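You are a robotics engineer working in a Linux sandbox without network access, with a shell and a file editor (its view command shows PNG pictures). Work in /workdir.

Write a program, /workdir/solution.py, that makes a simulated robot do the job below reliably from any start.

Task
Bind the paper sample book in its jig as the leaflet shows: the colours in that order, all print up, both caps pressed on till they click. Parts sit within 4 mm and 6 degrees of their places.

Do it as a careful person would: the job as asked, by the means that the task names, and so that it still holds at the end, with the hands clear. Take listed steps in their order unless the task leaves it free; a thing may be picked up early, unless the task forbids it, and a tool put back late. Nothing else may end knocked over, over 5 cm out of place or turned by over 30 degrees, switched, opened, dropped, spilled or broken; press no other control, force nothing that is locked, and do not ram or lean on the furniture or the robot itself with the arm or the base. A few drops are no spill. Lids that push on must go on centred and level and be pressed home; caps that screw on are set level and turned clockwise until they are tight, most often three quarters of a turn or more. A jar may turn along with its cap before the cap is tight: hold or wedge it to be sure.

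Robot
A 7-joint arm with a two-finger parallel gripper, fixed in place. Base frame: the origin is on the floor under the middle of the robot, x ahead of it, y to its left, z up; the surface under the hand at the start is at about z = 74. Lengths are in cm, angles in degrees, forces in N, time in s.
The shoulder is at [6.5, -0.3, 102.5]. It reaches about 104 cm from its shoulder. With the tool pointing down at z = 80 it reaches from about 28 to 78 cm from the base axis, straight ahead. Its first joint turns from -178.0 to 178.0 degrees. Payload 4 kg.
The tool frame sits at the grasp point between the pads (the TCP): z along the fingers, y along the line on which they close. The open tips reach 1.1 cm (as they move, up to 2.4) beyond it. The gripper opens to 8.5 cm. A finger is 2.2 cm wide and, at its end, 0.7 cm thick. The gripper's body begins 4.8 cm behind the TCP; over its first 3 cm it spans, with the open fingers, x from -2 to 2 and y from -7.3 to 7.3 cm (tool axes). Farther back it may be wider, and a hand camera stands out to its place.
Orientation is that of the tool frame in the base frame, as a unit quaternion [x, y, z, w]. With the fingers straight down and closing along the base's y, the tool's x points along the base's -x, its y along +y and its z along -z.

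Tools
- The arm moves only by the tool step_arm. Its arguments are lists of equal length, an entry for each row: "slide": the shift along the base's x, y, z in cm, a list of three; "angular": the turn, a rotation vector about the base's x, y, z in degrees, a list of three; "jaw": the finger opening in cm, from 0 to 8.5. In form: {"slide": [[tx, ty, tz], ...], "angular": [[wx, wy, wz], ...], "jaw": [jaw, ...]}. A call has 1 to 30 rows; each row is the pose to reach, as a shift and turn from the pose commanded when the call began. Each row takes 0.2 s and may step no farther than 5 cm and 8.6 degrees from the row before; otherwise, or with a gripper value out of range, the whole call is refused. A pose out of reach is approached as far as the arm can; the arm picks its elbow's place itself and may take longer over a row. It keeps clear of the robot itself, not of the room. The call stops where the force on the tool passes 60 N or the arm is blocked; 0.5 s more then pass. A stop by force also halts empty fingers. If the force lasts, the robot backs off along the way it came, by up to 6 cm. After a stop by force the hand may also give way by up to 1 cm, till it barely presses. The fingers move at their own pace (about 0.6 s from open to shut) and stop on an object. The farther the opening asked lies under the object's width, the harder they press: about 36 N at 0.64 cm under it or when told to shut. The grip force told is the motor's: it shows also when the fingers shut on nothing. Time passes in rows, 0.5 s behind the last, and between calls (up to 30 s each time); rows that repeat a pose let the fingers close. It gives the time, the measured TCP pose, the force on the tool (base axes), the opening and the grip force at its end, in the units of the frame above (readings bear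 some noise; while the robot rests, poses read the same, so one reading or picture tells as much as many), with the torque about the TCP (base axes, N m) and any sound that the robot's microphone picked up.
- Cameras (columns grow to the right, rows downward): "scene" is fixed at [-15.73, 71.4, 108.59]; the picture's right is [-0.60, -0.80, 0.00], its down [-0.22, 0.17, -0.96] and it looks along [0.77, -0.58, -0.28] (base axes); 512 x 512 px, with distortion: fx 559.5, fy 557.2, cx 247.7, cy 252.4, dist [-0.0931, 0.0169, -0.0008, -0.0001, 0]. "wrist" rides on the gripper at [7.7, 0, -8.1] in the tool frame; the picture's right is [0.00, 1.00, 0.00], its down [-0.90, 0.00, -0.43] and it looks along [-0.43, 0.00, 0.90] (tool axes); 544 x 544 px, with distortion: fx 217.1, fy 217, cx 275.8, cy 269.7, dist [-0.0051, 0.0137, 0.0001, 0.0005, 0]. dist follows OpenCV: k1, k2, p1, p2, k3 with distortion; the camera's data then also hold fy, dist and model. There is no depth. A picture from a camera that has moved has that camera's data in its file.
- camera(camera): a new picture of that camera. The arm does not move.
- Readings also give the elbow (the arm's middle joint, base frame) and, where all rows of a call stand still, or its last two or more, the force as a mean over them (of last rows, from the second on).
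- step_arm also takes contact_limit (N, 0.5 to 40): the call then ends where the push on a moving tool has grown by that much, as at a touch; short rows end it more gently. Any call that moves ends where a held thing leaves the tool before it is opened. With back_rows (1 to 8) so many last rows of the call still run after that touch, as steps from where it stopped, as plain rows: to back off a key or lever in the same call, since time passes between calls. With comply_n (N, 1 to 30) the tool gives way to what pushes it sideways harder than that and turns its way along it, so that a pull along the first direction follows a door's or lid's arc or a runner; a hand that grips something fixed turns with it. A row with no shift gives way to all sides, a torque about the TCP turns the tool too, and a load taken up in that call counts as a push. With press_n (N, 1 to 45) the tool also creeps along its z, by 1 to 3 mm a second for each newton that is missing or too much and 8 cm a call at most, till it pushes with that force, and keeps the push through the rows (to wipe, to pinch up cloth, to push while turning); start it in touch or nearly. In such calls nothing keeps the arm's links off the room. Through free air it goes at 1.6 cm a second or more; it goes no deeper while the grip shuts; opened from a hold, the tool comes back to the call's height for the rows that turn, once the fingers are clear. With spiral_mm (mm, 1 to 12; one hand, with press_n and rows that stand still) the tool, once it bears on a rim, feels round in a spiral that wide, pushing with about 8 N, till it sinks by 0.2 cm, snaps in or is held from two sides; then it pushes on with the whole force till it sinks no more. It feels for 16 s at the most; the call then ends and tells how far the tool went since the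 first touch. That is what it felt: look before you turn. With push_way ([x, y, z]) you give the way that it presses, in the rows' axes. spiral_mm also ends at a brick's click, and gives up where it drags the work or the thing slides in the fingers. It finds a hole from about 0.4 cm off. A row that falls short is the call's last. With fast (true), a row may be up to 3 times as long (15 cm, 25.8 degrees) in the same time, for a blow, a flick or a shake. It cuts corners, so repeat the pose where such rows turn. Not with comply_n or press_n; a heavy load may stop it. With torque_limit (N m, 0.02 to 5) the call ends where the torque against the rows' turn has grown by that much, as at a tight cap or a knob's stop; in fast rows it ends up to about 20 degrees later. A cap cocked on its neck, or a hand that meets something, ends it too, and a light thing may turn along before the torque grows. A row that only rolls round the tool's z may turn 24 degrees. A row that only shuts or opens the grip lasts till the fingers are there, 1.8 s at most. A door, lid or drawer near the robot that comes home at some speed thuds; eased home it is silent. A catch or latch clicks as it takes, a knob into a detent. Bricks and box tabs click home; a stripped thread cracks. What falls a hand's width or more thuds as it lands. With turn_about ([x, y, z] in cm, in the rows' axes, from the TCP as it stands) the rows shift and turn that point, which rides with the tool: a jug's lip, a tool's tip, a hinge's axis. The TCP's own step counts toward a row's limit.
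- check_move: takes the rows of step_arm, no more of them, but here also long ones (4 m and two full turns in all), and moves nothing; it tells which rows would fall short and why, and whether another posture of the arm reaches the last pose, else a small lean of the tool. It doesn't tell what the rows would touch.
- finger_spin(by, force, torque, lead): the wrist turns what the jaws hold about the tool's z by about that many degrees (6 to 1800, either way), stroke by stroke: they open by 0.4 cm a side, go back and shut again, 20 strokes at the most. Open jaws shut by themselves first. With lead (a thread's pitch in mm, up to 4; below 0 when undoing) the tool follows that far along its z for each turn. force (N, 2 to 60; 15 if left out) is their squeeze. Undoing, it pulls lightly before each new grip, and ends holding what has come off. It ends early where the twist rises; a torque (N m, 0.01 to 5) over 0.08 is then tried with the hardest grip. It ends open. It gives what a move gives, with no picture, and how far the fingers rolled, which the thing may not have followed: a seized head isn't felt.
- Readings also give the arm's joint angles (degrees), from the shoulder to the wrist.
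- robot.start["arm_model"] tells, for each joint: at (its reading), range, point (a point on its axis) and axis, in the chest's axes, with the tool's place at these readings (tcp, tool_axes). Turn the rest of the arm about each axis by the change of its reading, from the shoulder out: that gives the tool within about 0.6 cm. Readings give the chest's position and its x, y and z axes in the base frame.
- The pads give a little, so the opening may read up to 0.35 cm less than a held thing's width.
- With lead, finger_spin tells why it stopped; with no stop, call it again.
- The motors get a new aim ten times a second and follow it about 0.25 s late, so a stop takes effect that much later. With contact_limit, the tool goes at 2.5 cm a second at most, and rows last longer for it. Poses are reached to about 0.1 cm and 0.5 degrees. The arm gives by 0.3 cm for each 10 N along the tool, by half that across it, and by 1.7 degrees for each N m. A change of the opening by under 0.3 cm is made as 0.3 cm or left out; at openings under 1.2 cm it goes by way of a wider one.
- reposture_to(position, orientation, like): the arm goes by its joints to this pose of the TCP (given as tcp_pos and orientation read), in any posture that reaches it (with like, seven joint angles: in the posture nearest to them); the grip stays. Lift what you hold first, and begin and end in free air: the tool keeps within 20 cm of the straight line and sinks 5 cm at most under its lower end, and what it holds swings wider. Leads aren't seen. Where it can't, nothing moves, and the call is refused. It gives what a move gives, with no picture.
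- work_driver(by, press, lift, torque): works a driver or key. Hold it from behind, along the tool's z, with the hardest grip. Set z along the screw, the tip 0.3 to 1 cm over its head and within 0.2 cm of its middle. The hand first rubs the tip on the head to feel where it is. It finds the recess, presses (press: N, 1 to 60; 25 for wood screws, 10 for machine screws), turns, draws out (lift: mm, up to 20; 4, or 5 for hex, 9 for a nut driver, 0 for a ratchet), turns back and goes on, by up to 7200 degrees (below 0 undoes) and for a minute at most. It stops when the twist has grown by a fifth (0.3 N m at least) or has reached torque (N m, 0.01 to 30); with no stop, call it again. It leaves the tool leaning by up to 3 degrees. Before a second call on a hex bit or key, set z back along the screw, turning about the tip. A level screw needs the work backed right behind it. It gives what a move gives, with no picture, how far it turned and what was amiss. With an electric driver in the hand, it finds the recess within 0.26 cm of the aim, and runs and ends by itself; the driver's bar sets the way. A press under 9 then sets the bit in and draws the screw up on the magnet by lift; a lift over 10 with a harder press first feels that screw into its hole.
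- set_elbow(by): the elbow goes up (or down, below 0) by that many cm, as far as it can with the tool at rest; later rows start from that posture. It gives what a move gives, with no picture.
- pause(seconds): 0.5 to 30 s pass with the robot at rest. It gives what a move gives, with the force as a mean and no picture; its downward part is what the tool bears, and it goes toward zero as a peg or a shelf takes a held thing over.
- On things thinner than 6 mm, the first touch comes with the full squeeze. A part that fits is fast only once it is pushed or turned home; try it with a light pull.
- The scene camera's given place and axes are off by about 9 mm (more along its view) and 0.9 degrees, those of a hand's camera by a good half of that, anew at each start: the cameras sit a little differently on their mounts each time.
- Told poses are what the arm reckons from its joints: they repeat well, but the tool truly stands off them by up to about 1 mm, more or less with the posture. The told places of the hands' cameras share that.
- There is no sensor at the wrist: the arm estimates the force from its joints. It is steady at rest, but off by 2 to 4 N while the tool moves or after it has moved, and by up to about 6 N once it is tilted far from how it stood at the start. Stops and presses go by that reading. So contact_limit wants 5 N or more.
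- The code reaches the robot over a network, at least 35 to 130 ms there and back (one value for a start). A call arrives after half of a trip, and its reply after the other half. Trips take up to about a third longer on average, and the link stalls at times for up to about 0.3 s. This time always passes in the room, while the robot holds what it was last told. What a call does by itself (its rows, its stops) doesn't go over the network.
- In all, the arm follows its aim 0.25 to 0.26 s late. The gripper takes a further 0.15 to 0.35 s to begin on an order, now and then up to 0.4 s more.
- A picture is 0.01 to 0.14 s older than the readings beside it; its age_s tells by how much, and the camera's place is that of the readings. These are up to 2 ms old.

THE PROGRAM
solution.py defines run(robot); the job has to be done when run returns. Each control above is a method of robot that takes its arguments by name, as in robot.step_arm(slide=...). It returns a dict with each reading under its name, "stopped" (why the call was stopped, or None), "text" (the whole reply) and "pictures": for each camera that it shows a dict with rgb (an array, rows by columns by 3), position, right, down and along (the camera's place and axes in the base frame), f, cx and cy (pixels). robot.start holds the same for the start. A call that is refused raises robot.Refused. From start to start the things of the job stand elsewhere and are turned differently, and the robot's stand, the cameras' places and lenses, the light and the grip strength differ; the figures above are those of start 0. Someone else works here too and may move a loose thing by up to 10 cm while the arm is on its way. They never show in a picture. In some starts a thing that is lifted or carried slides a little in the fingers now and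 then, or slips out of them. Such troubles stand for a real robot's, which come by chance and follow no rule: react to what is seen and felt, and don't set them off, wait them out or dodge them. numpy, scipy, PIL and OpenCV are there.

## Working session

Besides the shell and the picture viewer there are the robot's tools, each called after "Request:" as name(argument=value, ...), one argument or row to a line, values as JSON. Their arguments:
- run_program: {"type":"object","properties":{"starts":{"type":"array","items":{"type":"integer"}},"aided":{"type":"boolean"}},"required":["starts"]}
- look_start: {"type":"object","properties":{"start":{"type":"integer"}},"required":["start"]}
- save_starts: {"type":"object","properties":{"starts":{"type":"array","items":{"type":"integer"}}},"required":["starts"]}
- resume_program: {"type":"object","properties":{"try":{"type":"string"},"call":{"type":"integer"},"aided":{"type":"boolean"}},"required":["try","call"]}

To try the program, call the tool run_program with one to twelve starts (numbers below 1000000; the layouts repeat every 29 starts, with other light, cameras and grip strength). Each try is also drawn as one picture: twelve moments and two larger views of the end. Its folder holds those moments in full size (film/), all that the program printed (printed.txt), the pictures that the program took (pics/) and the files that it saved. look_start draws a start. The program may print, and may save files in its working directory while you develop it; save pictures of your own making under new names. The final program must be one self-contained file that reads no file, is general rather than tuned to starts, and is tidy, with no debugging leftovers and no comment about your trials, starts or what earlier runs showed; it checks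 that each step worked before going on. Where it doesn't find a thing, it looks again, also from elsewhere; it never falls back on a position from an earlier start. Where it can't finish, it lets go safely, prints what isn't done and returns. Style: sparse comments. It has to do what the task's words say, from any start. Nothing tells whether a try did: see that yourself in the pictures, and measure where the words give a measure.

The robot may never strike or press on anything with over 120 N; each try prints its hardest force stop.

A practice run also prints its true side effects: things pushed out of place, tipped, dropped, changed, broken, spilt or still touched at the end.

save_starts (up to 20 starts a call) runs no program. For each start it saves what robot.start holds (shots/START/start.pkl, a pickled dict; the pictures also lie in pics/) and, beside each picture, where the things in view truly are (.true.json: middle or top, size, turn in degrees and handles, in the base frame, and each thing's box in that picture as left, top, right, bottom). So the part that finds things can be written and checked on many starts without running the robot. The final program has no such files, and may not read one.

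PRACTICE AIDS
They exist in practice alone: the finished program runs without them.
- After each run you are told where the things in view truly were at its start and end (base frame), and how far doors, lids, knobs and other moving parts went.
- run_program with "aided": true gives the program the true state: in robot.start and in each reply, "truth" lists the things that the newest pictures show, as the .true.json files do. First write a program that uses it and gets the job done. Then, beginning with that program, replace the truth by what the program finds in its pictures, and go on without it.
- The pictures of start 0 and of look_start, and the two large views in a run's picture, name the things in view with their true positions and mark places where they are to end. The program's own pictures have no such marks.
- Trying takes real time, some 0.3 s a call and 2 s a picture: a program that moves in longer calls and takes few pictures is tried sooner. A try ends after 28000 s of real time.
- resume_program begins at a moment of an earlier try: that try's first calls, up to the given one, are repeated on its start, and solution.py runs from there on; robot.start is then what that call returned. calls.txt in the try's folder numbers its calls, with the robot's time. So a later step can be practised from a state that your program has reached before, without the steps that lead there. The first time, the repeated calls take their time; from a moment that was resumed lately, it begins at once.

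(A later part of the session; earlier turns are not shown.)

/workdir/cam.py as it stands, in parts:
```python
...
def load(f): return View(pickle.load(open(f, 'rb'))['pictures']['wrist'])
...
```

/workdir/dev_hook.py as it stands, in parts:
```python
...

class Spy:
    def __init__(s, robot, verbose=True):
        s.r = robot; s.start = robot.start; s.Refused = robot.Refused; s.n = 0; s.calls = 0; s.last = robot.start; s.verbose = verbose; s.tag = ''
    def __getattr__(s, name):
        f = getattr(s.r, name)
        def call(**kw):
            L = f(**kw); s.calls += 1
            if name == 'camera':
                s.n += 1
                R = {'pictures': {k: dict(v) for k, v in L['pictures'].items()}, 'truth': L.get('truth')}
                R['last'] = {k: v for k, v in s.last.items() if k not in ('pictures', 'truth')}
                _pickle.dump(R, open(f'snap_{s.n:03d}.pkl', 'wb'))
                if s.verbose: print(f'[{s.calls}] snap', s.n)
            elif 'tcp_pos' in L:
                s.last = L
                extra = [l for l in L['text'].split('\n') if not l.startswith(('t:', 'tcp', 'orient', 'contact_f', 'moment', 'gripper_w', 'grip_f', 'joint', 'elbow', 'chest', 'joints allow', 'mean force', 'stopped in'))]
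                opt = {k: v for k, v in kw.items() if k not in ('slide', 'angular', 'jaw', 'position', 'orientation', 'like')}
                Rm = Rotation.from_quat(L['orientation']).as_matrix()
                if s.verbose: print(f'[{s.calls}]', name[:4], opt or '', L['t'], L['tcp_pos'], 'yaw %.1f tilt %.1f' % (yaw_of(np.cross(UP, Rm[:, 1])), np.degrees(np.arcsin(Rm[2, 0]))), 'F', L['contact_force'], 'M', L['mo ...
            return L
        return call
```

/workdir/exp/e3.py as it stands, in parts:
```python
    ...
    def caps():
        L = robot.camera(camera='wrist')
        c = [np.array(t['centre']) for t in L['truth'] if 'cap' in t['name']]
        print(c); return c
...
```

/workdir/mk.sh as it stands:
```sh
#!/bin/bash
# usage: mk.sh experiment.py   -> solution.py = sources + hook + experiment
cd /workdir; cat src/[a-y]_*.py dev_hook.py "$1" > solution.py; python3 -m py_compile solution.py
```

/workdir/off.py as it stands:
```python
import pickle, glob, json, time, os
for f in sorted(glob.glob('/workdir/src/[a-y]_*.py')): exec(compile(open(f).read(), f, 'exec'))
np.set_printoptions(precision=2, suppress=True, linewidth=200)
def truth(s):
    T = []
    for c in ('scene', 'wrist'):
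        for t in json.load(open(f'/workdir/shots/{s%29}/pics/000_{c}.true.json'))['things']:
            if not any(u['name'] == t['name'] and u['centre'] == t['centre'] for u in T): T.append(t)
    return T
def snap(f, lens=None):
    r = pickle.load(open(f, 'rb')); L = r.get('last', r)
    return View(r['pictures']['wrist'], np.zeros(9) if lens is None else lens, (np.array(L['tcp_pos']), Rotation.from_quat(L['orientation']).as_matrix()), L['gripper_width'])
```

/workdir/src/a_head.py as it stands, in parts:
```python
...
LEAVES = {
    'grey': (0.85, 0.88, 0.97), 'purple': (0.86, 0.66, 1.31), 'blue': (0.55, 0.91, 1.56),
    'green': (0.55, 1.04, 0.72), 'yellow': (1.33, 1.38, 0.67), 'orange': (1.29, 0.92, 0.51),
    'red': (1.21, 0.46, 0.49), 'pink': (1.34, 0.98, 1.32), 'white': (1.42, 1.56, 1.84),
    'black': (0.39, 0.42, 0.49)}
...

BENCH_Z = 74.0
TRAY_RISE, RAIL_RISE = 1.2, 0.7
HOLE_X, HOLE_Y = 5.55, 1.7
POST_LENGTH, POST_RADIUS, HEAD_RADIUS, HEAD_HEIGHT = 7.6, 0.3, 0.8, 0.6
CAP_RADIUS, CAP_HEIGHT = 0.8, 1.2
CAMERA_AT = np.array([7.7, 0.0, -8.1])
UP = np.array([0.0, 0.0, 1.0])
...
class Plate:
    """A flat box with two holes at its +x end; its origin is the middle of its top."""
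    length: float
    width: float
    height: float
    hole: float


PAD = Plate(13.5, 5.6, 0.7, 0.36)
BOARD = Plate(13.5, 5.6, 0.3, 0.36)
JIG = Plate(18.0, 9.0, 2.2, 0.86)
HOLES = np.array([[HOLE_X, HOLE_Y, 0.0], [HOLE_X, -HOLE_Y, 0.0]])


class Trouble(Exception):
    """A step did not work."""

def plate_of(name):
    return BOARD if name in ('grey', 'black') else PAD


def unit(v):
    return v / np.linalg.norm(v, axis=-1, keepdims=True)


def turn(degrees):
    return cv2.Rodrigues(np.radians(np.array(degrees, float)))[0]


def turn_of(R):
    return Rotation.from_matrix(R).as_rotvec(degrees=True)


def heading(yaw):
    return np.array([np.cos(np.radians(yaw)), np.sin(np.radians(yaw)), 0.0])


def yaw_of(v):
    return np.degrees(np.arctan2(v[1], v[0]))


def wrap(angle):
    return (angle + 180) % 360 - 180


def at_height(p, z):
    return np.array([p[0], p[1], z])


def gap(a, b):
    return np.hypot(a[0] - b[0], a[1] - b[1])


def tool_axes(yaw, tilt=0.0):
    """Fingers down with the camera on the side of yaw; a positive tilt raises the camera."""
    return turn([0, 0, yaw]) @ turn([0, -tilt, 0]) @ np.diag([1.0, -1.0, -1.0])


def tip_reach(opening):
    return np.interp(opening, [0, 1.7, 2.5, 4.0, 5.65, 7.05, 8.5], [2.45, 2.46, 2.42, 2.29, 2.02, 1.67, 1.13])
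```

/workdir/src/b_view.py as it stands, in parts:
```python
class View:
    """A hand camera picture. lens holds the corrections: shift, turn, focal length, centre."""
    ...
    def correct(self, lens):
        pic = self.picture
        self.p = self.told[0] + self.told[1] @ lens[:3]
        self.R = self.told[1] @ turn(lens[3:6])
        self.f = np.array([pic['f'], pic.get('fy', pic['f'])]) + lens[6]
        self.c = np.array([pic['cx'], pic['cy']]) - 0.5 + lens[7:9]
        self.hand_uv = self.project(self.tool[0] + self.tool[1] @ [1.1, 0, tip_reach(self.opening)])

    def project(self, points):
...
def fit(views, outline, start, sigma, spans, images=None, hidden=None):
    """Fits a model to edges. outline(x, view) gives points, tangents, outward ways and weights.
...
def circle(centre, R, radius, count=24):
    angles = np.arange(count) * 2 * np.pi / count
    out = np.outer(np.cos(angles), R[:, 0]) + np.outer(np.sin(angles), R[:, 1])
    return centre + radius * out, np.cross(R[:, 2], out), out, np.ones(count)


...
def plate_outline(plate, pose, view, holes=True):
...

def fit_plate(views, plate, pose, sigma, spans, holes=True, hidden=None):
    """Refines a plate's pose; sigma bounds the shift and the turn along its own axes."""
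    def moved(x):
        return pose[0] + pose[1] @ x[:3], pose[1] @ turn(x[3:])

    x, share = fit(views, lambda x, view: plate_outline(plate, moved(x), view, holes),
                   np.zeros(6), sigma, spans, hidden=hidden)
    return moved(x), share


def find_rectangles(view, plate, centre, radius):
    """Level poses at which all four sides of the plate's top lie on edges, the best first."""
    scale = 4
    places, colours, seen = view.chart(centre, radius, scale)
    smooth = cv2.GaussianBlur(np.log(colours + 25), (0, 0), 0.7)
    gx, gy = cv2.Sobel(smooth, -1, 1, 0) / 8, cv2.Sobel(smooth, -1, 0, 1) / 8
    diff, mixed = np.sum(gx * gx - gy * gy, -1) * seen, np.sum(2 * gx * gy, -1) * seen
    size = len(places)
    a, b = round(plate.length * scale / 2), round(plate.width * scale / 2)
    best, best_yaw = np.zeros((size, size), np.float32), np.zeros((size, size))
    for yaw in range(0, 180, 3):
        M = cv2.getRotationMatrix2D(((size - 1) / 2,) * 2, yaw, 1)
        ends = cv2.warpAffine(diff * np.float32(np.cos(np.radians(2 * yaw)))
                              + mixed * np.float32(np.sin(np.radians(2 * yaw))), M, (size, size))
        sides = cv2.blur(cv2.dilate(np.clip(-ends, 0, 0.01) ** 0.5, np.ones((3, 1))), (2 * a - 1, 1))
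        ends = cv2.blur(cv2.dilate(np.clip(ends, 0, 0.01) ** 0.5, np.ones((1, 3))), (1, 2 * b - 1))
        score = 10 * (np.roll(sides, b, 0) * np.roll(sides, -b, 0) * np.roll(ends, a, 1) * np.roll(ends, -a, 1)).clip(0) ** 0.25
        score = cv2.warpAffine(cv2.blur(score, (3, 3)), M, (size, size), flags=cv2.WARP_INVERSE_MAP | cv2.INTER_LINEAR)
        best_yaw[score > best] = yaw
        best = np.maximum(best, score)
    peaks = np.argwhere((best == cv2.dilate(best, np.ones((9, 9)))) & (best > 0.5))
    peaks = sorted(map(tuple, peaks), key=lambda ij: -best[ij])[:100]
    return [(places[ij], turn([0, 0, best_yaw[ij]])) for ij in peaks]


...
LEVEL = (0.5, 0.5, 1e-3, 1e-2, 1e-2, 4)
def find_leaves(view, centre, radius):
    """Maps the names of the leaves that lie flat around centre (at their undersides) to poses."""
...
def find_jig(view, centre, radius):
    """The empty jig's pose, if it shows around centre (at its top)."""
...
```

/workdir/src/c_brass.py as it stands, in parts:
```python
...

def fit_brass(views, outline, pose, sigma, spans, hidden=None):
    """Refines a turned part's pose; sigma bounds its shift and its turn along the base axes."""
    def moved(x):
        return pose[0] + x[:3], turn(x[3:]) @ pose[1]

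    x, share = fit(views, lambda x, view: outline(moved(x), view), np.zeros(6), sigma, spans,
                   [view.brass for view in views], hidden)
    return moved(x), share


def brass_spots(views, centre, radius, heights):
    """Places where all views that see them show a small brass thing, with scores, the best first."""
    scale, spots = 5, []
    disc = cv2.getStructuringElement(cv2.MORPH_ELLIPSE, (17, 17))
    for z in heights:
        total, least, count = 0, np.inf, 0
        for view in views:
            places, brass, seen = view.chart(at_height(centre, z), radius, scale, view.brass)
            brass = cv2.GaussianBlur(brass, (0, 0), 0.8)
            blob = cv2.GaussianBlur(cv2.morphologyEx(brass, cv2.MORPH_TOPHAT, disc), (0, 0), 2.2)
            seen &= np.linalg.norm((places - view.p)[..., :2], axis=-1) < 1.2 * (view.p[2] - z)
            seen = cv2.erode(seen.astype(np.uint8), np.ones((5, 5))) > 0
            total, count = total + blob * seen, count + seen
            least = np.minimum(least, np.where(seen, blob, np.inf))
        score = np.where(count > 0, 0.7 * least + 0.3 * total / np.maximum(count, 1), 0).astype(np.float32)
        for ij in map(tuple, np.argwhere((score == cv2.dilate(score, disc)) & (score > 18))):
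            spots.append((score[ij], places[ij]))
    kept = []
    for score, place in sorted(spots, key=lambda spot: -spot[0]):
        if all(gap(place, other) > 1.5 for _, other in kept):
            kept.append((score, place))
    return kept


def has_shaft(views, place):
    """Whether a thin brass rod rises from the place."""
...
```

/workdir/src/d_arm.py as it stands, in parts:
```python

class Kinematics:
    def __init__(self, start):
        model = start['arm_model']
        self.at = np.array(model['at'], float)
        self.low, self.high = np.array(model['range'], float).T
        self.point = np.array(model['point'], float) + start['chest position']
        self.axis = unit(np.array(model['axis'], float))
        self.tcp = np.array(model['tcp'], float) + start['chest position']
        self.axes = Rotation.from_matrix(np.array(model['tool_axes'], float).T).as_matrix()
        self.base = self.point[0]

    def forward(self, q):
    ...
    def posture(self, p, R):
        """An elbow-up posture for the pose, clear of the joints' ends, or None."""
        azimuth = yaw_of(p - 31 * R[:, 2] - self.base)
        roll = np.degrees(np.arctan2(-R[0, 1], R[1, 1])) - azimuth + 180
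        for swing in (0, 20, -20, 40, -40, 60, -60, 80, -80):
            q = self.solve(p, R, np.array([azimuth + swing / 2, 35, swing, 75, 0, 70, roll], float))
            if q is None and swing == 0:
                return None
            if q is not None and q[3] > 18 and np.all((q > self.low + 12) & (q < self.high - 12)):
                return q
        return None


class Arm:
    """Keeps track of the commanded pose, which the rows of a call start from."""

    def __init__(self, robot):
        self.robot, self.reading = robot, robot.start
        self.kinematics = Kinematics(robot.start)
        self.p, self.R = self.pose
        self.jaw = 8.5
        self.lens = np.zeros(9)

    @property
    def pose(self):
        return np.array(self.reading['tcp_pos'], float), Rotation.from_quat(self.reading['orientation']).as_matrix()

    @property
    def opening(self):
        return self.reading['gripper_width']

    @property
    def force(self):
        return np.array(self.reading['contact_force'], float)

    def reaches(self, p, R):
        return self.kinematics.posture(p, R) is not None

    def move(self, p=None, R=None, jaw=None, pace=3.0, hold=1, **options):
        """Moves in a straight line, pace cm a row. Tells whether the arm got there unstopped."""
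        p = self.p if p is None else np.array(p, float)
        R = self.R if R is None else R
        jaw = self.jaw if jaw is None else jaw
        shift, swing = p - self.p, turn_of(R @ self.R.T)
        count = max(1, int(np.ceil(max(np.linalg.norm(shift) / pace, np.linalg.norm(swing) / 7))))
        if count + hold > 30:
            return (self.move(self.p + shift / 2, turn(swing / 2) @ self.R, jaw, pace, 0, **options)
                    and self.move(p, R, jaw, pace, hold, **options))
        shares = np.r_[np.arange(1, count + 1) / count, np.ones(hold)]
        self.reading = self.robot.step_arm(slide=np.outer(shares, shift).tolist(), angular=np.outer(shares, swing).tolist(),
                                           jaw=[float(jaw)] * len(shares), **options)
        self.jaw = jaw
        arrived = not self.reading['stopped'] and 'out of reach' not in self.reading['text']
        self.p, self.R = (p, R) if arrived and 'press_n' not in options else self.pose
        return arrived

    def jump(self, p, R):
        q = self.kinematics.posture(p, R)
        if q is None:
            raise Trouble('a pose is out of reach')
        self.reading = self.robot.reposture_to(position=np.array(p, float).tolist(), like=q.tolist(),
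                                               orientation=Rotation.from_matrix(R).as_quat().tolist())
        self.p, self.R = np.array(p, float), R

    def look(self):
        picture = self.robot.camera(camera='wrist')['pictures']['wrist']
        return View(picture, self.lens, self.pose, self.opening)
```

```bash
cd /workdir && python3 - <<'EOF'
s=open('src/a_head.py').read()
s=s.replace('''BENCH_Z = 74.0
TRAY_RISE, RAIL_RISE = 1.2, 0.7
''','''BENCH_Z = 74.0
''')
s=s.replace('''    """A flat box with two holes at its +x end; its origin is the middle of its top."""
    length: float
    width: float
    height: float
    hole: float
''','''    """A box with its origin in the middle of its top; its two holes, if any, are at the +x end."""
    length: float
    width: float
    height: float
    hole: float = 0.0
''')
s=s.replace('''JIG = Plate(18.0, 9.0, 2.2, 0.86)
''','''JIG = Plate(18.0, 9.0, 2.2, 0.86)
TRAY = Plate(84.0, 32.0, 1.2)
RAIL = Plate(0.7, 9.5, 0.7)
HOLDER = Plate(2.8, 2.8, 0.7)
RAIL_X, SOCKET_DEPTH = 3.7, 0.6
''')
s=s.replace('''def tool_axes(''','''def compose(a, b):
    return a[0] + a[1] @ b[0], a[1] @ b[1]


def inverse(pose):
    return -pose[1].T @ pose[0], pose[1].T


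def spot(pose, x=0.0, y=0.0, z=0.0):
    return pose[0] + pose[1] @ [x, y, z]


def angle_between(a, b):
    return np.degrees(np.arccos(np.clip(unit(a) @ unit(b), -1, 1)))


def tool_yaw(R):
    return yaw_of(np.cross(UP, R[:, 1]))


def tool_axes(''')
open('src/a_head.py','w').write(s)

s=open('src/b_view.py').read()
a=s.index('def fit_plate('); b=s.index('def find_rectangles')
s=s[:a]+'''def fit_pose(views, outline, pose, sigma, spans, frame=None, brass=False, hidden=None):
    """Refines a pose; sigma bounds its shift and turn along the axes of frame, or along its own."""
    frame = frame or pose
    local = compose(inverse(frame), pose)

    def moved(x):
        return compose(compose(frame, (x[:3], turn(x[3:]))), local)

    x, share = fit(views, lambda x, view: outline(moved(x), view), np.zeros(6), sigma, spans,
                   [view.brass for view in views] if brass else None, hidden)
    return moved(x), share


def fit_plate(views, plate, pose, sigma, spans, holes=True, **options):
    return fit_pose(views, lambda at, view: plate_outline(plate, at, view, holes), pose, sigma, spans, **options)


'''+s[b:]
open('src/b_view.py','w').write(s)
s=open('src/c_brass.py').read()
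a=s.index('def fit_brass('); b=s.index('def brass_spots')
s=s[:a]+s[b:]
open('src/c_brass.py','w').write(s)

s=open('src/d_arm.py').read()
a=s.index('class Arm:')
s=s[:a].replace('q[3] > 18','q[3] > 13').replace("""        self.base = self.point[0]
""","""        self.shoulder = at_height(self.point[0], self.point[1][2])
""").replace("p - 31 * R[:, 2] - self.base)","p - WRIST * R[:, 2] - self.shoulder)").replace("""

class Kinematics:""","""

WRIST, REACH = 30.95, 72.3


class Kinematics:""")+'''class Arm:
    """Keeps track of the commanded pose (p, R), which the rows of a call start from."""

    def __init__(self, robot):
        self.robot, self.reading = robot, robot.start
        self.kinematics = Kinematics(robot.start)
        self.p, self.R = self.pose
        self.jaw = 8.5
        self.lens = np.zeros(9)
        self.clicked = False

    @property
    def pose(self):
        return np.array(self.reading['tcp_pos'], float), Rotation.from_quat(self.reading['orientation']).as_matrix()

    @property
    def opening(self):
        return self.reading['gripper_width']

    def wrist(self, p, R):
        return p - WRIST * R[:, 2] - self.kinematics.shoulder

    def azimuth(self, p):
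        return yaw_of(p - self.kinematics.shoulder)

    def reaches(self, p, R, spare=0.0):
        return np.linalg.norm(self.wrist(p, R)) < REACH + 0.5 - spare and self.kinematics.posture(p, R) is not None

    def drawn_in(self, p, R):
        """p, shifted level towards the base as far as the arm's reach demands."""
        wrist = self.wrist(p, R)
        most = np.sqrt(max(REACH ** 2 - wrist[2] ** 2, 1))
        return p - at_height(wrist, 0) * max(0, 1 - most / np.hypot(*wrist[:2]))

    def follow(self, poses, jaw=None, **options):
        """Runs through the poses, a row each. Returns False where a touch that was asked for ends it."""
        self.jaw = self.jaw if jaw is None else jaw
        size = 30 if np.allclose(poses[0][1], poses[-1][1], atol=0.2) and len(poses) <= 30 else 24
        for first in range(0, len(poses), size):
            rows = poses[first:first + size]
            self.reading = self.robot.step_arm(slide=[(p - self.p).tolist() for p, _ in rows],
                                               angular=[turn_of(R @ self.R.T).tolist() for _, R in rows],
                                               jaw=[float(self.jaw)] * len(rows), **options)
            text, stopped = self.reading['text'], self.reading['stopped']
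            self.clicked |= any(line.startswith('heard') and ('snap' in line or 'click' in line) for line in text.splitlines())
            self.p, self.R = self.pose if stopped or 'out of reach' in text or 'press_n' in options else rows[-1]
            if stopped and 'left the tool' in stopped:
                raise Trouble('it slipped out of the fingers')
            if stopped and options:
                return False
            if stopped or ('press_n' not in options and np.linalg.norm(self.p - rows[-1][0]) > 1):
                raise Trouble(f'the arm did not get there ({stopped or "out of reach"})')
        return True

    def move(self, p=None, R=None, jaw=None, pace=3.0, hold=1, **options):
        """Moves in a straight line, by pace cm a row."""
        shift = np.zeros(3) if p is None else p - self.p
        swing = np.zeros(3) if R is None else turn_of(R @ self.R.T)
        count = max(1, int(np.ceil(max(np.linalg.norm(shift) / pace, np.linalg.norm(swing) / 7))))
        shares = np.r_[np.arange(1, count + 1) / count, np.ones(hold)]
        return self.follow([(self.p + s * shift, turn(s * swing) @ self.R) for s in shares], jaw, **options)

    def settle(self, p, R, point):
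        """Goes to the pose and takes out what remains of the error at a point of the tool frame."""
        self.move(p, R, pace=1.0)
        for _ in range(3):
            error = spot((p, R), *point) - spot(self.pose, *point)
            if np.hypot(*error[:2]) < 0.03:
                break
            self.move(self.p + 0.8 * at_height(error, 0))

    def touch(self, z, pace=0.25, force=6):
        """Goes down until z. Tells whether it met something on the way."""
        return not self.move(at_height(self.p, z), pace=pace, contact_limit=force)

    def grip(self, jaw):
        self.move(jaw=jaw, hold=3)

    def rise(self, z, pace=3.0):
        """Goes straight up to z, or as straight as the reach allows."""
        if z > self.p[2] + 0.05:
            heights = np.linspace(self.p[2], z, int((z - self.p[2]) / pace) + 2)[1:]
            self.follow([(self.drawn_in(at_height(self.p, h), self.R), self.R) for h in np.r_[heights, z]])

    def arc(self, p, R):
        """The rows of a way round the base on which the last joint stays off its ends."""
        ends = []
        for at, axes in ((self.p, self.R), (p, R)):
            wrist, yaw = self.wrist(at, axes), tool_yaw(axes)
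            ends.append([np.hypot(*wrist[:2]), yaw_of(wrist), at[2], wrap(yaw - yaw_of(wrist)), turn([0, 0, -yaw]) @ axes])
        (*start, lean), (*end, last_lean) = ends
        start[3] += 360 * round((self.reading['joint angles'][6] - start[3]) / 360)
        end[3] = min((r for r in end[3] + np.array([-360, 0, 360]) if abs(r) < 190), key=lambda r: abs(r - start[3]))
        tip = turn_of(last_lean @ lean.T)

        def pose_at(share):
            radius, azimuth, z, roll = np.add(start, share * np.subtract(end, start))
            axes = turn([0, 0, azimuth + roll]) @ turn(share * tip) @ lean
            at = at_height(self.kinematics.shoulder + radius * heading(azimuth) + WRIST * axes[:, 2], z)
            return self.drawn_in(at, axes), axes

        for count in range(1, 200):
            poses = [pose_at(share) for share in np.linspace(0, 1, count + 1)]
            if all(np.linalg.norm(b[0] - a[0]) < 3.5 and np.linalg.norm(turn_of(b[1] @ a[1].T)) < 7
                   for a, b in zip(poses, poses[1:])):
                return poses[1:] + poses[-1:]

    def travel(self, p, R, safe_z, jaw=None):
        """Goes to the pose with the TCP at safe_z or higher on the way across."""
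        self.rise(safe_z)
        self.follow(self.arc(at_height(p, max(p[2], safe_z)), R), jaw)
        if p[2] < safe_z - 0.05:
            self.move(self.drawn_in(p, R))

    def look(self):
        picture = self.robot.camera(camera='wrist')['pictures']['wrist']
        return View(picture, self.lens, self.pose, self.opening)
'''
open('src/d_arm.py','w').write(s)
EOF
cat > src/e_bench.py <<'EOF'


def hole_marks(view, plate, pose):
    """Pixels of the middles of the plate's holes, each fitted on its own, by the hole's number."""
    marks = {}
    for number, hole in enumerate(HOLES):
        x, share = fit([view], lambda x, _: circle(spot(pose, *(hole + [x[0], x[1], 0])), pose[1], plate.hole + x[2]),
                       np.zeros(3), (0.2, 0.2, 0.05), (2, 1.5, 1))
        if share > 0.8:
            marks[number] = view.project(spot(pose, *(hole + [x[0], x[1], 0])))
    return marks


def agreed(poses):
    """The poses that agree with the best supported one."""
    groups = [[b for b in poses if gap(a[0], b[0]) < 2.5 and angle_between(a[1][:, 0], b[1][:, 0]) < 10] for a in poses]
    return max(groups, key=len, default=[])


def calibrate(views, sightings):
    """Finds the camera's corrections from the leaves' holes. Returns them and the rails' height."""
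    points, heights, seen = [], [], []
    for name in LEAVES:
        poses = agreed([found[name] for found in sightings if name in found])
        marks = [(index, hole_marks(view, plate_of(name), found[name])) for index, (view, found) in enumerate(zip(views, sightings))
                 if any(found.get(name) is pose for pose in poses) and np.linalg.norm(found[name][0] - view.p) < 45]
        for number, hole in enumerate(HOLES):
            pixels = [(index, len(points), *found[number]) for index, found in marks if number in found]
            if len(pixels) > 2:
                points.append(np.median([spot(pose, *hole) for pose in poses], 0))
                heights.append(plate_of(name).height)
                seen += pixels
    if len(seen) < 30:
        raise Trouble('too few holes show to calibrate the camera')
    points, seen = np.array(points), np.array(seen)
    rows = [seen[seen[:, 0] == index] for index in range(len(views))]

    def misfit(x):
        places, errors = points + x[9:].reshape(-1, 3), [x[:9] * np.repeat([0.3, 0.3, 0.5], 3), 0.05 * x[9:]]
        for view, row in zip(views, rows):
            view.correct(x[:9])
            errors.append((view.project(places[row[:, 1].astype(int)]) - row[:, 2:]).ravel())
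        return np.concatenate(errors)

    x = least_squares(misfit, np.zeros(9 + points.size), loss='soft_l1', f_scale=0.3, max_nfev=40).x
    misfit(x)
    return x[:9], np.median(points[:, 2] + x[11::3] - heights)


def hand_points(opening, shut):
    """Points all over the hand and its camera, in the tool frame, from the one opening to the other."""
    finger = ((0, 0), (0.35, 0), (0.7, 0), (0, 0.8), (0.85, 0.8), (0, 1.6), (1.0, 1.6), (1.3, 2.6), (1.8, 3.6), (2.6, 4.6))
    points = [(x, side * (width / 2 + out), tip_reach(width) - back) for width in (opening, shut) for side in (-1, 1)
              for x in np.linspace(-1.1, 1.1, 4) for out, back in finger]
    points += [(x, y, -4.8) for x in (-2, 0, 2) for y in np.linspace(-7.3, 7.3, 15)]
    points += [(*(4.6 * heading(a))[:2], -z) for a in range(0, 360, 20) for z in range(9, 34, 2)]
    points += [(x, y, z) for x in (5, 7, 9.3) for y in np.linspace(-6, 6, 11) for z in (-7.5, -10.5)]
    return np.array(points)


def pad_middle(tilt, depth, opening):
    """Where the fingers bear on a thing, in the tool frame, if their lowest corner is depth under that."""
    sin, cos = abs(np.sin(np.radians(tilt))) + 1e-9, np.cos(np.radians(tilt))
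    across = min(depth / sin, 2.2)
    back = (2 * depth - across * sin) / cos / 2
    return np.array([np.sign(tilt) * (across / 2 - 1.1), 0, tip_reach(opening) - back])


def grip_at(point, R, local):
    return point - R @ local, R


class Bench:
    """What is known about the things on the bench, and the looking that finds it out."""

    def __init__(self, arm):
        self.arm = arm
        self.floor = BENCH_Z
        self.tray = self.jig = None
        self.leaves, self.slots = {}, {}
        self.holders, self.posts, self.caps = [], [], []
        self.set_posts, self.stack = {}, []

    @property
    def tray_z(self):
        return self.floor + TRAY.height

    @property
    def book_z(self):
        return self.tray_z + JIG.height + sum(plate_of(name).height for name in self.stack)

    @property
    def safe_z(self):
        """The height at which the fingertips pass over everything."""
        return self.tray_z + JIG.height + POST_LENGTH + 3.8

    def socket(self, number):
        return spot(self.jig, *HOLES[number])

    def ground(self, p):
        x, y, _ = spot(inverse(self.tray), *p)
        return self.tray_z if abs(x) < TRAY.length / 2 and abs(y) < TRAY.width / 2 else self.floor

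    def boxes(self, but=None):
        """Everything that stands in the hand's way, as boxes."""
        level = np.eye(3)
        boxes = [(Plate(400, 400, 1), (self.floor * UP, level))]
        if self.tray:
            leaflet = spot(self.tray, 0, -np.sign(self.tray[0] @ self.tray[1][:, 1] * -1) * 36, 27)
            boxes += [(TRAY, self.tray), (Plate(TRAY.length, 20, 27), (leaflet, self.tray[1]))]
            boxes += [(RAIL, (spot(slot, x), slot[1])) for slot in self.slots.values() for x in (-RAIL_X, RAIL_X)]
            boxes += [(HOLDER, (at_height(p, self.tray_z + HOLDER.height), self.tray[1])) for p in self.holders]
        if self.jig:
            boxes.append((JIG, self.jig))
        if self.stack:
            boxes.append((PAD, (at_height(self.jig[0], self.book_z), self.jig[1])))
        boxes += [(plate_of(name), pose) for name, pose in self.leaves.items() if pose is not but]
        boxes += [(Plate(1.6, 1.6, 1.4), (pose[0] + 0.7 * UP, level)) for pose in self.caps if pose is not but]
        for pose in self.posts + list(self.set_posts.values()):
            if pose is not but:
                boxes += [(Plate(0.8, 0.8, 0), (spot(pose, z=z) + 0.3 * UP, level)) for z in np.linspace(0, POST_LENGTH - 0.3, 8)]
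        return boxes

    def free(self, tool, hand, margin=0.3, but=None):
        points = tool[0] + hand @ tool[1].T
        points = points[points[:, 2] < self.floor + 30]
        for plate, (p, R) in self.boxes(but):
            x, y, z = ((points - p) @ R).T
            if np.any((np.abs(x) < plate.length / 2 + margin) & (np.abs(y) < plate.width / 2 + margin) & (z < 0.04)):
                return False
        return True

    def view_of(self, target, distance, swing=0.0, slant=0.0):
        """A picture of the target, slant degrees off the vertical and swung round from the robot's side."""
        arm, hand = self.arm, hand_points(8.5, 8.5)
        options = [(more, less, farther) for more in (0, 10, 20, 30) for less in (1, 0.7, 0.4, 0) for farther in (0, 4, 8, 14)]
        for more, less, farther in sorted(options, key=lambda o: o[0] / 15 + 3 * (1 - o[1]) + o[2] / 4):
            yaw = arm.azimuth(target) + less * swing
            R = tool_axes(yaw, slant + more + 10)
            camera = target - (distance + farther) * tool_axes(yaw, slant + more)[:, 2]
            tool = grip_at(camera, R, CAMERA_AT)
            if self.free((tool[0] - 1.5 * UP, R), hand, 1.5) and arm.reaches(*tool, spare=0.5):
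                arm.travel(*tool, self.safe_z, jaw=8.5)
                return arm.look()
        raise Trouble('no place to look from')

    def views_of(self, target, distance):
        return [self.view_of(target, distance, swing, slant) for swing, slant in ((-70, 28), (0, 5), (70, 28))]

    def sweep(self, radius=46, height=40, azimuths=(65, 45, 25, 5, -15)):
        views = []
        for azimuth in azimuths:
            camera = at_height(self.arm.kinematics.shoulder + radius * heading(azimuth), self.floor + height)
            self.arm.travel(*grip_at(camera, tool_axes(azimuth, 26), CAMERA_AT), self.safe_z, jaw=8.5)
            views.append(self.arm.look())
        return views

    def leaves_in(self, view):
        rails = self.tray_z + RAIL.height
        ahead = view.p + 1.2 * (view.p[2] - rails) * at_height(view.R[:, 2] + 0.25 * view.tool[1][:, 0], 0)
        return find_leaves(view, at_height(ahead, rails), min(1.1 * (view.p[2] - rails) + 4, 42))

    def survey(self):
        views = self.sweep()
        sightings = [self.leaves_in(view) for view in views]
        places = [poses[0][0] for poses in (agreed([s[name] for s in sightings if name in s]) for name in LEAVES) if len(poses) > 1]
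        if not places:
            raise Trouble('no leaves in sight')
        centre = min(places, key=lambda p: sum(min(gap(p, other), 20) for other in places) + 2 * abs(gap(p, 0 * UP) - 52))
        for distance, swing, slant in ((20, 0, -30), (20, 0, 25), (20, 70, -10), (22, 90, 25), (20, 145, -10), (32, 145, -5),
                                       (32, -60, -5), (22, -90, 25), (20, -145, -10), (20, -70, -30)):
            views.append(self.view_of(centre, distance + 2, swing, slant))
            sightings.append(self.leaves_in(views[-1]))
        self.arm.lens, rails = calibrate(views, sightings)
        self.floor = rails - RAIL.height - TRAY.height
        self.place_leaves(views, sightings)
        self.place_tray(views)
        jigs = agreed([pose for pose in (find_jig(view, self.tray[0] + JIG.height * UP, 26) for view in views) if pose])
        self.jig = jigs[0] if jigs else None
        self.list_brass(views)

    def place_leaves(self, views, sightings):
        for name in LEAVES:
            poses = agreed([found[name] for found in sightings if name in found])
            if len(poses) > 1:
                plate = plate_of(name)
                pose = at_height(np.median([p for p, _ in poses], 0), self.tray_z + RAIL.height + plate.height), poses[0][1]
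                showing = [view for view, found in zip(views, sightings) if any(found.get(name) is other for other in poses)]
                self.leaves[name] = pose = fit_plate(showing, plate, pose, LEVEL, (6, 3, 1.5))[0]
                self.slots[name] = pose[0] - plate.height * UP, pose[1]

    def place_tray(self, views):
        """The leaves' slots fill the tray from end to end and from side to side."""
        poses = list(self.leaves.values())
        R = min((R for _, R in poses), key=lambda R: sum(angle_between(R[:, 0], other[:, 0]) for _, other in poses))
        local = np.array([p for p, _ in poses]) @ R
        pose = at_height(R @ (local.min(0) + local.max(0)) / 2, self.tray_z), R
        self.tray = fit_plate(views[:5], TRAY, pose, LEVEL, (4, 2), holes=False)[0]

    def brass_in(self, views, centre, radius):
        """Small brass things that lie on neither the leaves, the jig nor the leaflet."""
        taken = [(plate_of(name), pose) for name, pose in self.leaves.items()] + ([(JIG, self.jig)] if self.jig else [])
        spots = []
        for _, p in brass_spots(views, centre, radius, (self.floor + 0.7, self.tray_z + 0.6)):
            if (np.all(np.abs(spot(inverse(self.tray), *p))[:2] < (TRAY.length / 2 + 14, TRAY.width / 2 + 8))
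                    and not any(np.all(np.abs(spot(inverse(pose), *p))[:2] < (plate.length / 2 + 0.4, plate.width / 2 + 0.4))
                                for plate, pose in taken)):
                spots.append(p)
        return spots

    def list_brass(self, views):
        for p in self.brass_in(views[:5], self.tray[0], 56):
            if len(self.posts) < 2 and has_shaft(views, at_height(p, self.tray_z)):
                self.posts.append((at_height(p, self.tray_z), np.eye(3)))
                self.holders.append(p)
            elif len(self.caps) < 3:
                self.caps.append((at_height(p, self.ground(p) + CAP_HEIGHT / 2), np.eye(3)))
EOF
cat > exp/e4.py <<'EOF'

def run(robot):
    robot = Spy(robot)
    a = Arm(robot); b = Bench(a)
    t = _time.process_time()
    b.survey()
    print('cpu', _time.process_time() - t)
    print('lens', a.lens, 'floor', b.floor, 'tray', b.tray[0], yaw_of(b.tray[1][:, 0]))
    for n, p in b.leaves.items(): print(n, p[0], round(yaw_of(p[1][:, 0]), 1))
    print('jig', b.jig and (b.jig[0], yaw_of(b.jig[1][:, 0])), 'posts', [p[0] for p in b.posts], 'caps', [p[0] for p in b.caps])
    marks = []
    for c in b.caps[:2] + b.posts[:1]:
        n = robot.n
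        b.views_of(c[0] + (2 * UP if any(c is p for p in b.posts) else 0), 15 if any(c is p for p in b.caps) else 20); marks.append((n + 1, c[0]))
    _pickle.dump(dict(lens=a.lens, floor=b.floor, marks=marks, tray=b.tray), open('state.pkl', 'wb'))
EOF
./mk.sh exp/e4.py
```

```text
(no output)
```

Request:
run_program(
  starts=[5,6],
  aided=true,
)

```text
start 5: the program crashed; ended at 18 s after 12 calls; force stops 0; side effects: none; picture: runs/011_start5/film.png
truly, at the start (base frame, cm): binding jig middle [57.9, 38.7, 76.3], turned -151.0 degrees; grey punched board middle [30.5, 39.7, 76.0], turned -45.0 degrees; purple sample pad middle [74.7, 8.9, 76.2], turned -45.0 degrees; blue sample pad middle [32.6, 64.4, 76.2], turned -45.0 degrees; green sample pad middle [70.1, 26.9, 76.2], turned -45.0 degrees; yellow sample pad middle [19.2, 51.0, 76.2], turned -45.0 degrees; orange sample pad middle [63.4, 20.2, 76.2], turned -45.0 degrees; red sample pad middle [37.2, 46.4, 76.2], turned -45.0 degrees; pink sample pad middle [81.4, 15.6, 76.2], turned -45.0 degrees; white sample pad middle [25.9, 57.7, 76.2], turned -45.0 degrees; black title board middle [43.9, 53.1, 76.0], turned -45.0 degrees; brass binding post middle [55.2, 14.2, 79.0], turned -45.0 degrees; brass binding post middle [59.5, 10.0, 79.0], turned -45.0 degrees; brass post cap middle [61.5, -2.7, 74.8], turned 121.0 degrees; brass post cap middle [34.3, 23.8, 74.6], turned -106.0 degrees; sample book board middle [50.3, 33.3, 74.9], turned -45.0 degrees
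truly, at the end (base frame, cm): binding jig middle [57.9, 38.7, 76.3], turned -151.0 degrees; grey punched board middle [30.5, 39.7, 76.0], turned -45.0 degrees; purple sample pad middle [74.7, 8.9, 76.2], turned -45.0 degrees; blue sample pad middle [32.6, 64.4, 76.2], turned -45.0 degrees; green sample pad middle [70.1, 26.9, 76.2], turned -45.0 degrees; yellow sample pad middle [19.2, 51.0, 76.2], turned -45.0 degrees; orange sample pad middle [63.4, 20.2, 76.2], turned -45.0 degrees; red sample pad middle [37.2, 46.4, 76.2], turned -45.0 degrees; pink sample pad middle [81.4, 15.6, 76.2], turned -45.0 degrees; white sample pad middle [25.9, 57.7, 76.2], turned -45.0 degrees; black title board middle [43.9, 53.1, 76.0], turned -45.0 degrees; brass binding post middle [55.2, 14.2, 79.0], turned -45.0 degrees; brass binding post middle [59.5, 10.0, 79.0], turned -45.0 degrees; brass post cap middle [61.5, -2.7, 74.8], turned 121.0 degrees; brass post cap middle [34.3, 23.8, 74.6], turned -106.0 degrees; sample book board middle [50.3, 33.3, 74.9], turned -45.0 degrees
[1] step  4.2 [23.93, 38.68, 103.36] yaw 64.9 tilt 25.9 F [-1.1, 1.5, 1.1] M [-0.11, -0.16, -0.24] w 8.53 0.1  
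[2] snap 1
[3] step  6.0 [36.16, 30.11, 103.34] yaw 45.2 tilt 25.8 F [1.3, 1.1, 1.7] M [-0.06, 0.23, -0.12] w 8.53 0.1  
[4] snap 2
[5] step  7.9 [44.66, 18.01, 103.4] yaw 24.9 tilt 26.1 F [0.5, 2.5, 0.4] M [-0.37, -0.01, -0.24] w 8.53 0.0  
[6] snap 3
[7] step  9.8 [48.44, 3.71, 103.39] yaw 5.1 tilt 25.8 F [0.6, 3.5, -0.4] M [-0.59, 0.19, -0.39] w 8.53 0.0  
[8] snap 4
[9] step  11.7 [47.15, -11.03, 103.35] yaw -15.0 tilt 26.2 F [-0.1, 4.1, 0.5] M [-0.58, 0.09, -0.17] w 8.53 0.0  
[10] snap 5
[11] step  18.3 [31.29, 40.8, 90.22] yaw 58.0 tilt -19.7 F [0.3, 0.4, -1.1] M [-0.25, -0.08, 0.0] w 8.53 0.1  
[12] snap 6
Traceback (most recent call last):
  File "solution.py", line 893, in run
    b.survey()
    ~~~~~~~~^^
  File "solution.py", line 815, in survey
    views.append(self.view_of(centre, distance + 2, swing, slant))
                 ~~~~~~~~~~~~^^^^^^^^^^^^^^^^^^^^^^^^^^^^^^^^^^^^
  File "solution.py", line 788, in view_of
    raise Trouble('no place to look from')
<run_path>.Trouble: no place to look from

start 6: the program crashed; ended at 18 s after 12 calls; force stops 0; side effects: none; picture: runs/011_start6/film.png
truly, at the start (base frame, cm): binding jig middle [59.8, 30.1, 76.3], turned 11.0 degrees; grey punched board middle [41.1, 36.1, 76.0], turned -45.0 degrees; purple sample pad middle [85.3, 5.4, 76.2], turned -45.0 degrees; blue sample pad middle [43.2, 60.9, 76.2], turned -45.0 degrees; green sample pad middle [80.7, 23.4, 76.2], turned -45.0 degrees; yellow sample pad middle [29.8, 47.4, 76.2], turned -45.0 degrees; orange sample pad middle [74.0, 16.7, 76.2], turned -45.0 degrees; red sample pad middle [47.8, 42.9, 76.2], turned -45.0 degrees; pink sample pad middle [92.0, 12.1, 76.2], turned -45.0 degrees; white sample pad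 middle [36.5, 54.2, 76.2], turned -45.0 degrees; black title board middle [54.5, 49.6, 76.0], turned -45.0 degrees; brass binding post middle [65.8, 10.7, 79.0], turned -45.0 degrees; brass binding post middle [70.1, 6.4, 79.0], turned -45.0 degrees; brass post cap middle [84.7, -10.9, 74.8], turned 43.0 degrees; brass post cap middle [74.7, -9.9, 74.6], turned -45.0 degrees; sample book board middle [60.9, 29.8, 74.9], turned -45.0 degrees
truly, at the end (base frame, cm): binding jig middle [59.8, 30.1, 76.3], turned 11.0 degrees; grey punched board middle [41.1, 36.1, 76.0], turned -45.0 degrees; purple sample pad middle [85.3, 5.4, 76.2], turned -45.0 degrees; blue sample pad middle [43.2, 60.9, 76.2], turned -45.0 degrees; green sample pad middle [80.7, 23.4, 76.2], turned -45.0 degrees; yellow sample pad middle [29.8, 47.4, 76.2], turned -45.0 degrees; orange sample pad middle [74.0, 16.7, 76.2], turned -45.0 degrees; red sample pad middle [47.8, 42.9, 76.2], turned -45.0 degrees; pink sample pad middle [92.0, 12.1, 76.2], turned -45.0 degrees; white sample pad middle [36.5, 54.2, 76.2], turned -45.0 degrees; black title board middle [54.5, 49.6, 76.0], turned -45.0 degrees; brass binding post middle [65.8, 10.7, 79.0], turned -45.0 degrees; brass binding post middle [70.1, 6.4, 79.0], turned -45.0 degrees; brass post cap middle [84.7, -10.9, 74.8], turned 43.0 degrees; brass post cap middle [74.7, -9.9, 74.6], turned -45.0 degrees; sample book board middle [60.9, 29.8, 74.9], turned -45.0 degrees
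[1] step  4.2 [23.98, 38.66, 103.38] yaw 65.0 tilt 26.0 F [-1.7, 0.7, -0.5] M [-0.36, -0.17, -0.2] w 8.53 0.0  
[2] snap 1
[3] step  6.0 [36.14, 30.13, 103.31] yaw 45.3 tilt 26.1 F [-1.3, 0.2, 0.2] M [-0.27, -0.08, -0.09] w 8.53 0.0  
[4] snap 2
[5] step  7.9 [44.63, 18.05, 103.32] yaw 25.1 tilt 26.0 F [0.5, -0.1, 1.3] M [-0.14, 0.37, 0.03] w 8.53 0.0  
[6] snap 3
[7] step  9.7 [48.48, 3.67, 103.33] yaw 5.3 tilt 26.1 F [-0.6, -0.4, -1.0] M [-0.13, 0.0, -0.03] w 8.53 0.0  
[8] snap 4
[9] step  11.6 [47.11, -11.08, 103.35] yaw -15.0 tilt 26.0 F [1.1, -0.3, -1.8] M [0.0, 0.19, 0.03] w 8.53 0.0  
[10] snap 5
[11] step  17.5 [41.2, 36.46, 90.22] yaw 45.8 tilt -19.8 F [0.8, 0.0, -1.6] M [-0.13, 0.21, -0.01] w 8.53 0.0  
[12] snap 6
Traceback (most recent call last):
  File "solution.py", line 893, in run
    b.survey()
    ~~~~~~~~^^
  File "solution.py", line 815, in survey
    views.append(self.view_of(centre, distance + 2, swing, slant))
                 ~~~~~~~~~~~~^^^^^^^^^^^^^^^^^^^^^^^^^^^^^^^^^^^^
  File "solution.py", line 788, in view_of
    raise Trouble('no place to look from')
<run_path>.Trouble: no place to look from
```

```bash
cd /workdir && python3 - <<'EOF'
s=open('src/e_bench.py').read()
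s=s.replace("for more in (0, 10, 20, 30) for less","for more in (0, 10, -10, 20, -20, 30) for less").replace("o[0] / 15 +","abs(o[0]) / 15 +")
s=s.replace("""            leaflet = spot(self.tray, 0, -np.sign(self.tray[0] @ self.tray[1][:, 1] * -1) * 36, 27)
""","""            leaflet = spot(self.tray, 0, 36 * np.sign(self.tray[0] @ self.tray[1][:, 1]), 27)
""")
open('src/e_bench.py','w').write(s)
s=open('dev_hook.py').read()
s=s.replace("class Spy:","""_out = open('log.txt', 'w')
_print = print
def print(*a):
    _print(*a, file=_out, flush=True)
def say(*a):
    print(*a); _print(*a)


class Spy:""")
open('dev_hook.py','w').write(s)
s=open('exp/e4.py').read().replace("    print(","    say(").replace("    for n, p in b.leaves.items(): print(n, p[0], round(yaw_of(p[1][:, 0]), 1))","    say([(n, p[0][:2].round(2).tolist(), round(float(yaw_of(p[1][:, 0])), 1)) for n, p in b.leaves.items()])")
open('exp/e4.py','w').write(s)
EOF
./mk.sh exp/e4.py
cat > mock.py <<'EOF'
exec(open('off.py').read())
class Mock:
    """kinematic stand-in: checks row limits only"""
    def __init__(s, start):
        s.start = pickle.load(open(f'shots/{start}/start.pkl', 'rb')); s.p = np.array(s.start['tcp_pos']); s.R = Rotation.from_quat(s.start['orientation']).as_matrix()
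        s.K = Kinematics(s.start); s.q7 = s.start['joint angles'][6]; s.t = 0
    def step_arm(s, slide, angular, jaw, **kw):
        assert 1 <= len(slide) <= 30
        lp, lR = s.p, s.R
        for d, w in zip(slide, angular):
            p, R = s.p + d, turn(w) @ s.R
            assert np.linalg.norm(p - lp) <= 5 and np.linalg.norm(turn_of(R @ lR.T)) <= 8.6
            s.q7 += wrap(tool_yaw(R) - yaw_of(p - WRIST * R[:, 2] - s.K.shoulder) - s.q7)
            lp, lR = p, R
        s.p, s.R = lp, lR; s.t += 0.2 * len(slide) + .5
        return {'text': '', 'stopped': None, 'tcp_pos': s.p, 'orientation': Rotation.from_matrix(s.R).as_quat(), 'gripper_width': jaw[-1], 'joint angles': [0] * 6 + [s.q7]}
if __name__ == '__main__':
    m = Mock(5); a = Arm(m); b = Bench(a); a.look = lambda: None
    for centre in (np.array([37.2, 46.4, 76.6]), np.array([30.5, 39.7, 76.2]), np.array([41.1, 36.1, 76.2])):
      for distance, swing, slant in ((20, 0, -30), (20, 0, 25), (20, 70, -10), (22, 90, 25), (20, 145, -10), (32, 145, -5), (32, -60, -5), (22, -90, 25), (20, -145, -10), (20, -70, -30)):
        t = time.time(); b.view_of(centre, distance + 2, swing, slant); print(a.p, round(tool_yaw(a.R)), round(np.degrees(np.arcsin(a.R[2, 0]))), m.K.posture(a.p, a.R).round(), round(m.t), round(time.time() - t, 2))
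EOF
python3 mock.py | head -20
```

```text
[37.75 47.22 90.67] 56 -20 [ 56.  60.   0.  38.   0. 103.   0.] 4 0.04
[32.04 38.73 87.26] 56 25 [ 56.  22.   0. 124.  -1.   9.   1.] 7 0.08
[39.48 43.26 90.17] 126 0 [52. 39.  0. 77.  0. 64. 74.] 11 0.01
[46.99 39.81 87.3 ] 146 35 [ 28.  56.   0.  59. -31.  84. 127.] 14 0.01
[40.82 47.79 90.17] -159 0 [ 54.  45.   0.  66.   0.  69. 147.] 18 0.01
[ 40.93  47.84 101.73] -159 5 [ 52.  46.   0.  43.  -3.  96. 149.] 19 0.01
[ 33.21  46.67 101.73] -4 5 [ 62.  32.   0.  69.   5.  77. -67.] 26 0.03
[27.41 52.99 87.3 ] -34 35 [  84.   56.    0.   59.   31.   84. -126.] 29 0.01
[37.13 50.28 90.17] -89 0 [  58.   45.    0.   66.    0.   69. -147.] 33 0.01
[38.16 46.16 90.67] -14 -20 [ 46.  48.   0.  62. -17.  81. -55.] 36 0.01
[31.02 40.55 90.27] 58 -20 [58. 45.  0. 70.  0. 86.  0.] 39 0.01
[26.69 33.52 88.3 ] 58 15 [ 58.  16.   0. 125.  -0.  23.   0.] 42 0.09
[32.9  36.65 89.77] 128 0 [54. 29.  0. 98.  0. 54. 75.] 45 0.01
[40.54 33.5  86.9 ] 148 35 [ 26.  46.   0.  82. -30.  75. 136.] 48 0.01
[34.06 41.23 89.77] -157 0 [ 56.  34.   0.  89.   0.  58. 148.] 52 0.01
[ 34.18  41.28 101.33] -157 5 [ 54.  31.   0.  71.  -3.  82. 150.] 53 0.01
[ 26.5   39.82 101.33] -2 5 [ 66.  19.   0.  89.   5.  70. -69.] 60 0.03
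[20.46 45.9  86.9 ] -32 35 [  91.   46.    0.   82.   30.   75. -136.] 63 0.01
[30.28 43.57 89.77] -87 0 [  61.   34.    0.   89.    0.   58. -147.] 67 0.01
[31.47 39.5  90.27] -12 -20 [ 46.  37.   0.  86. -18.  70. -50.] 70 0.01
```

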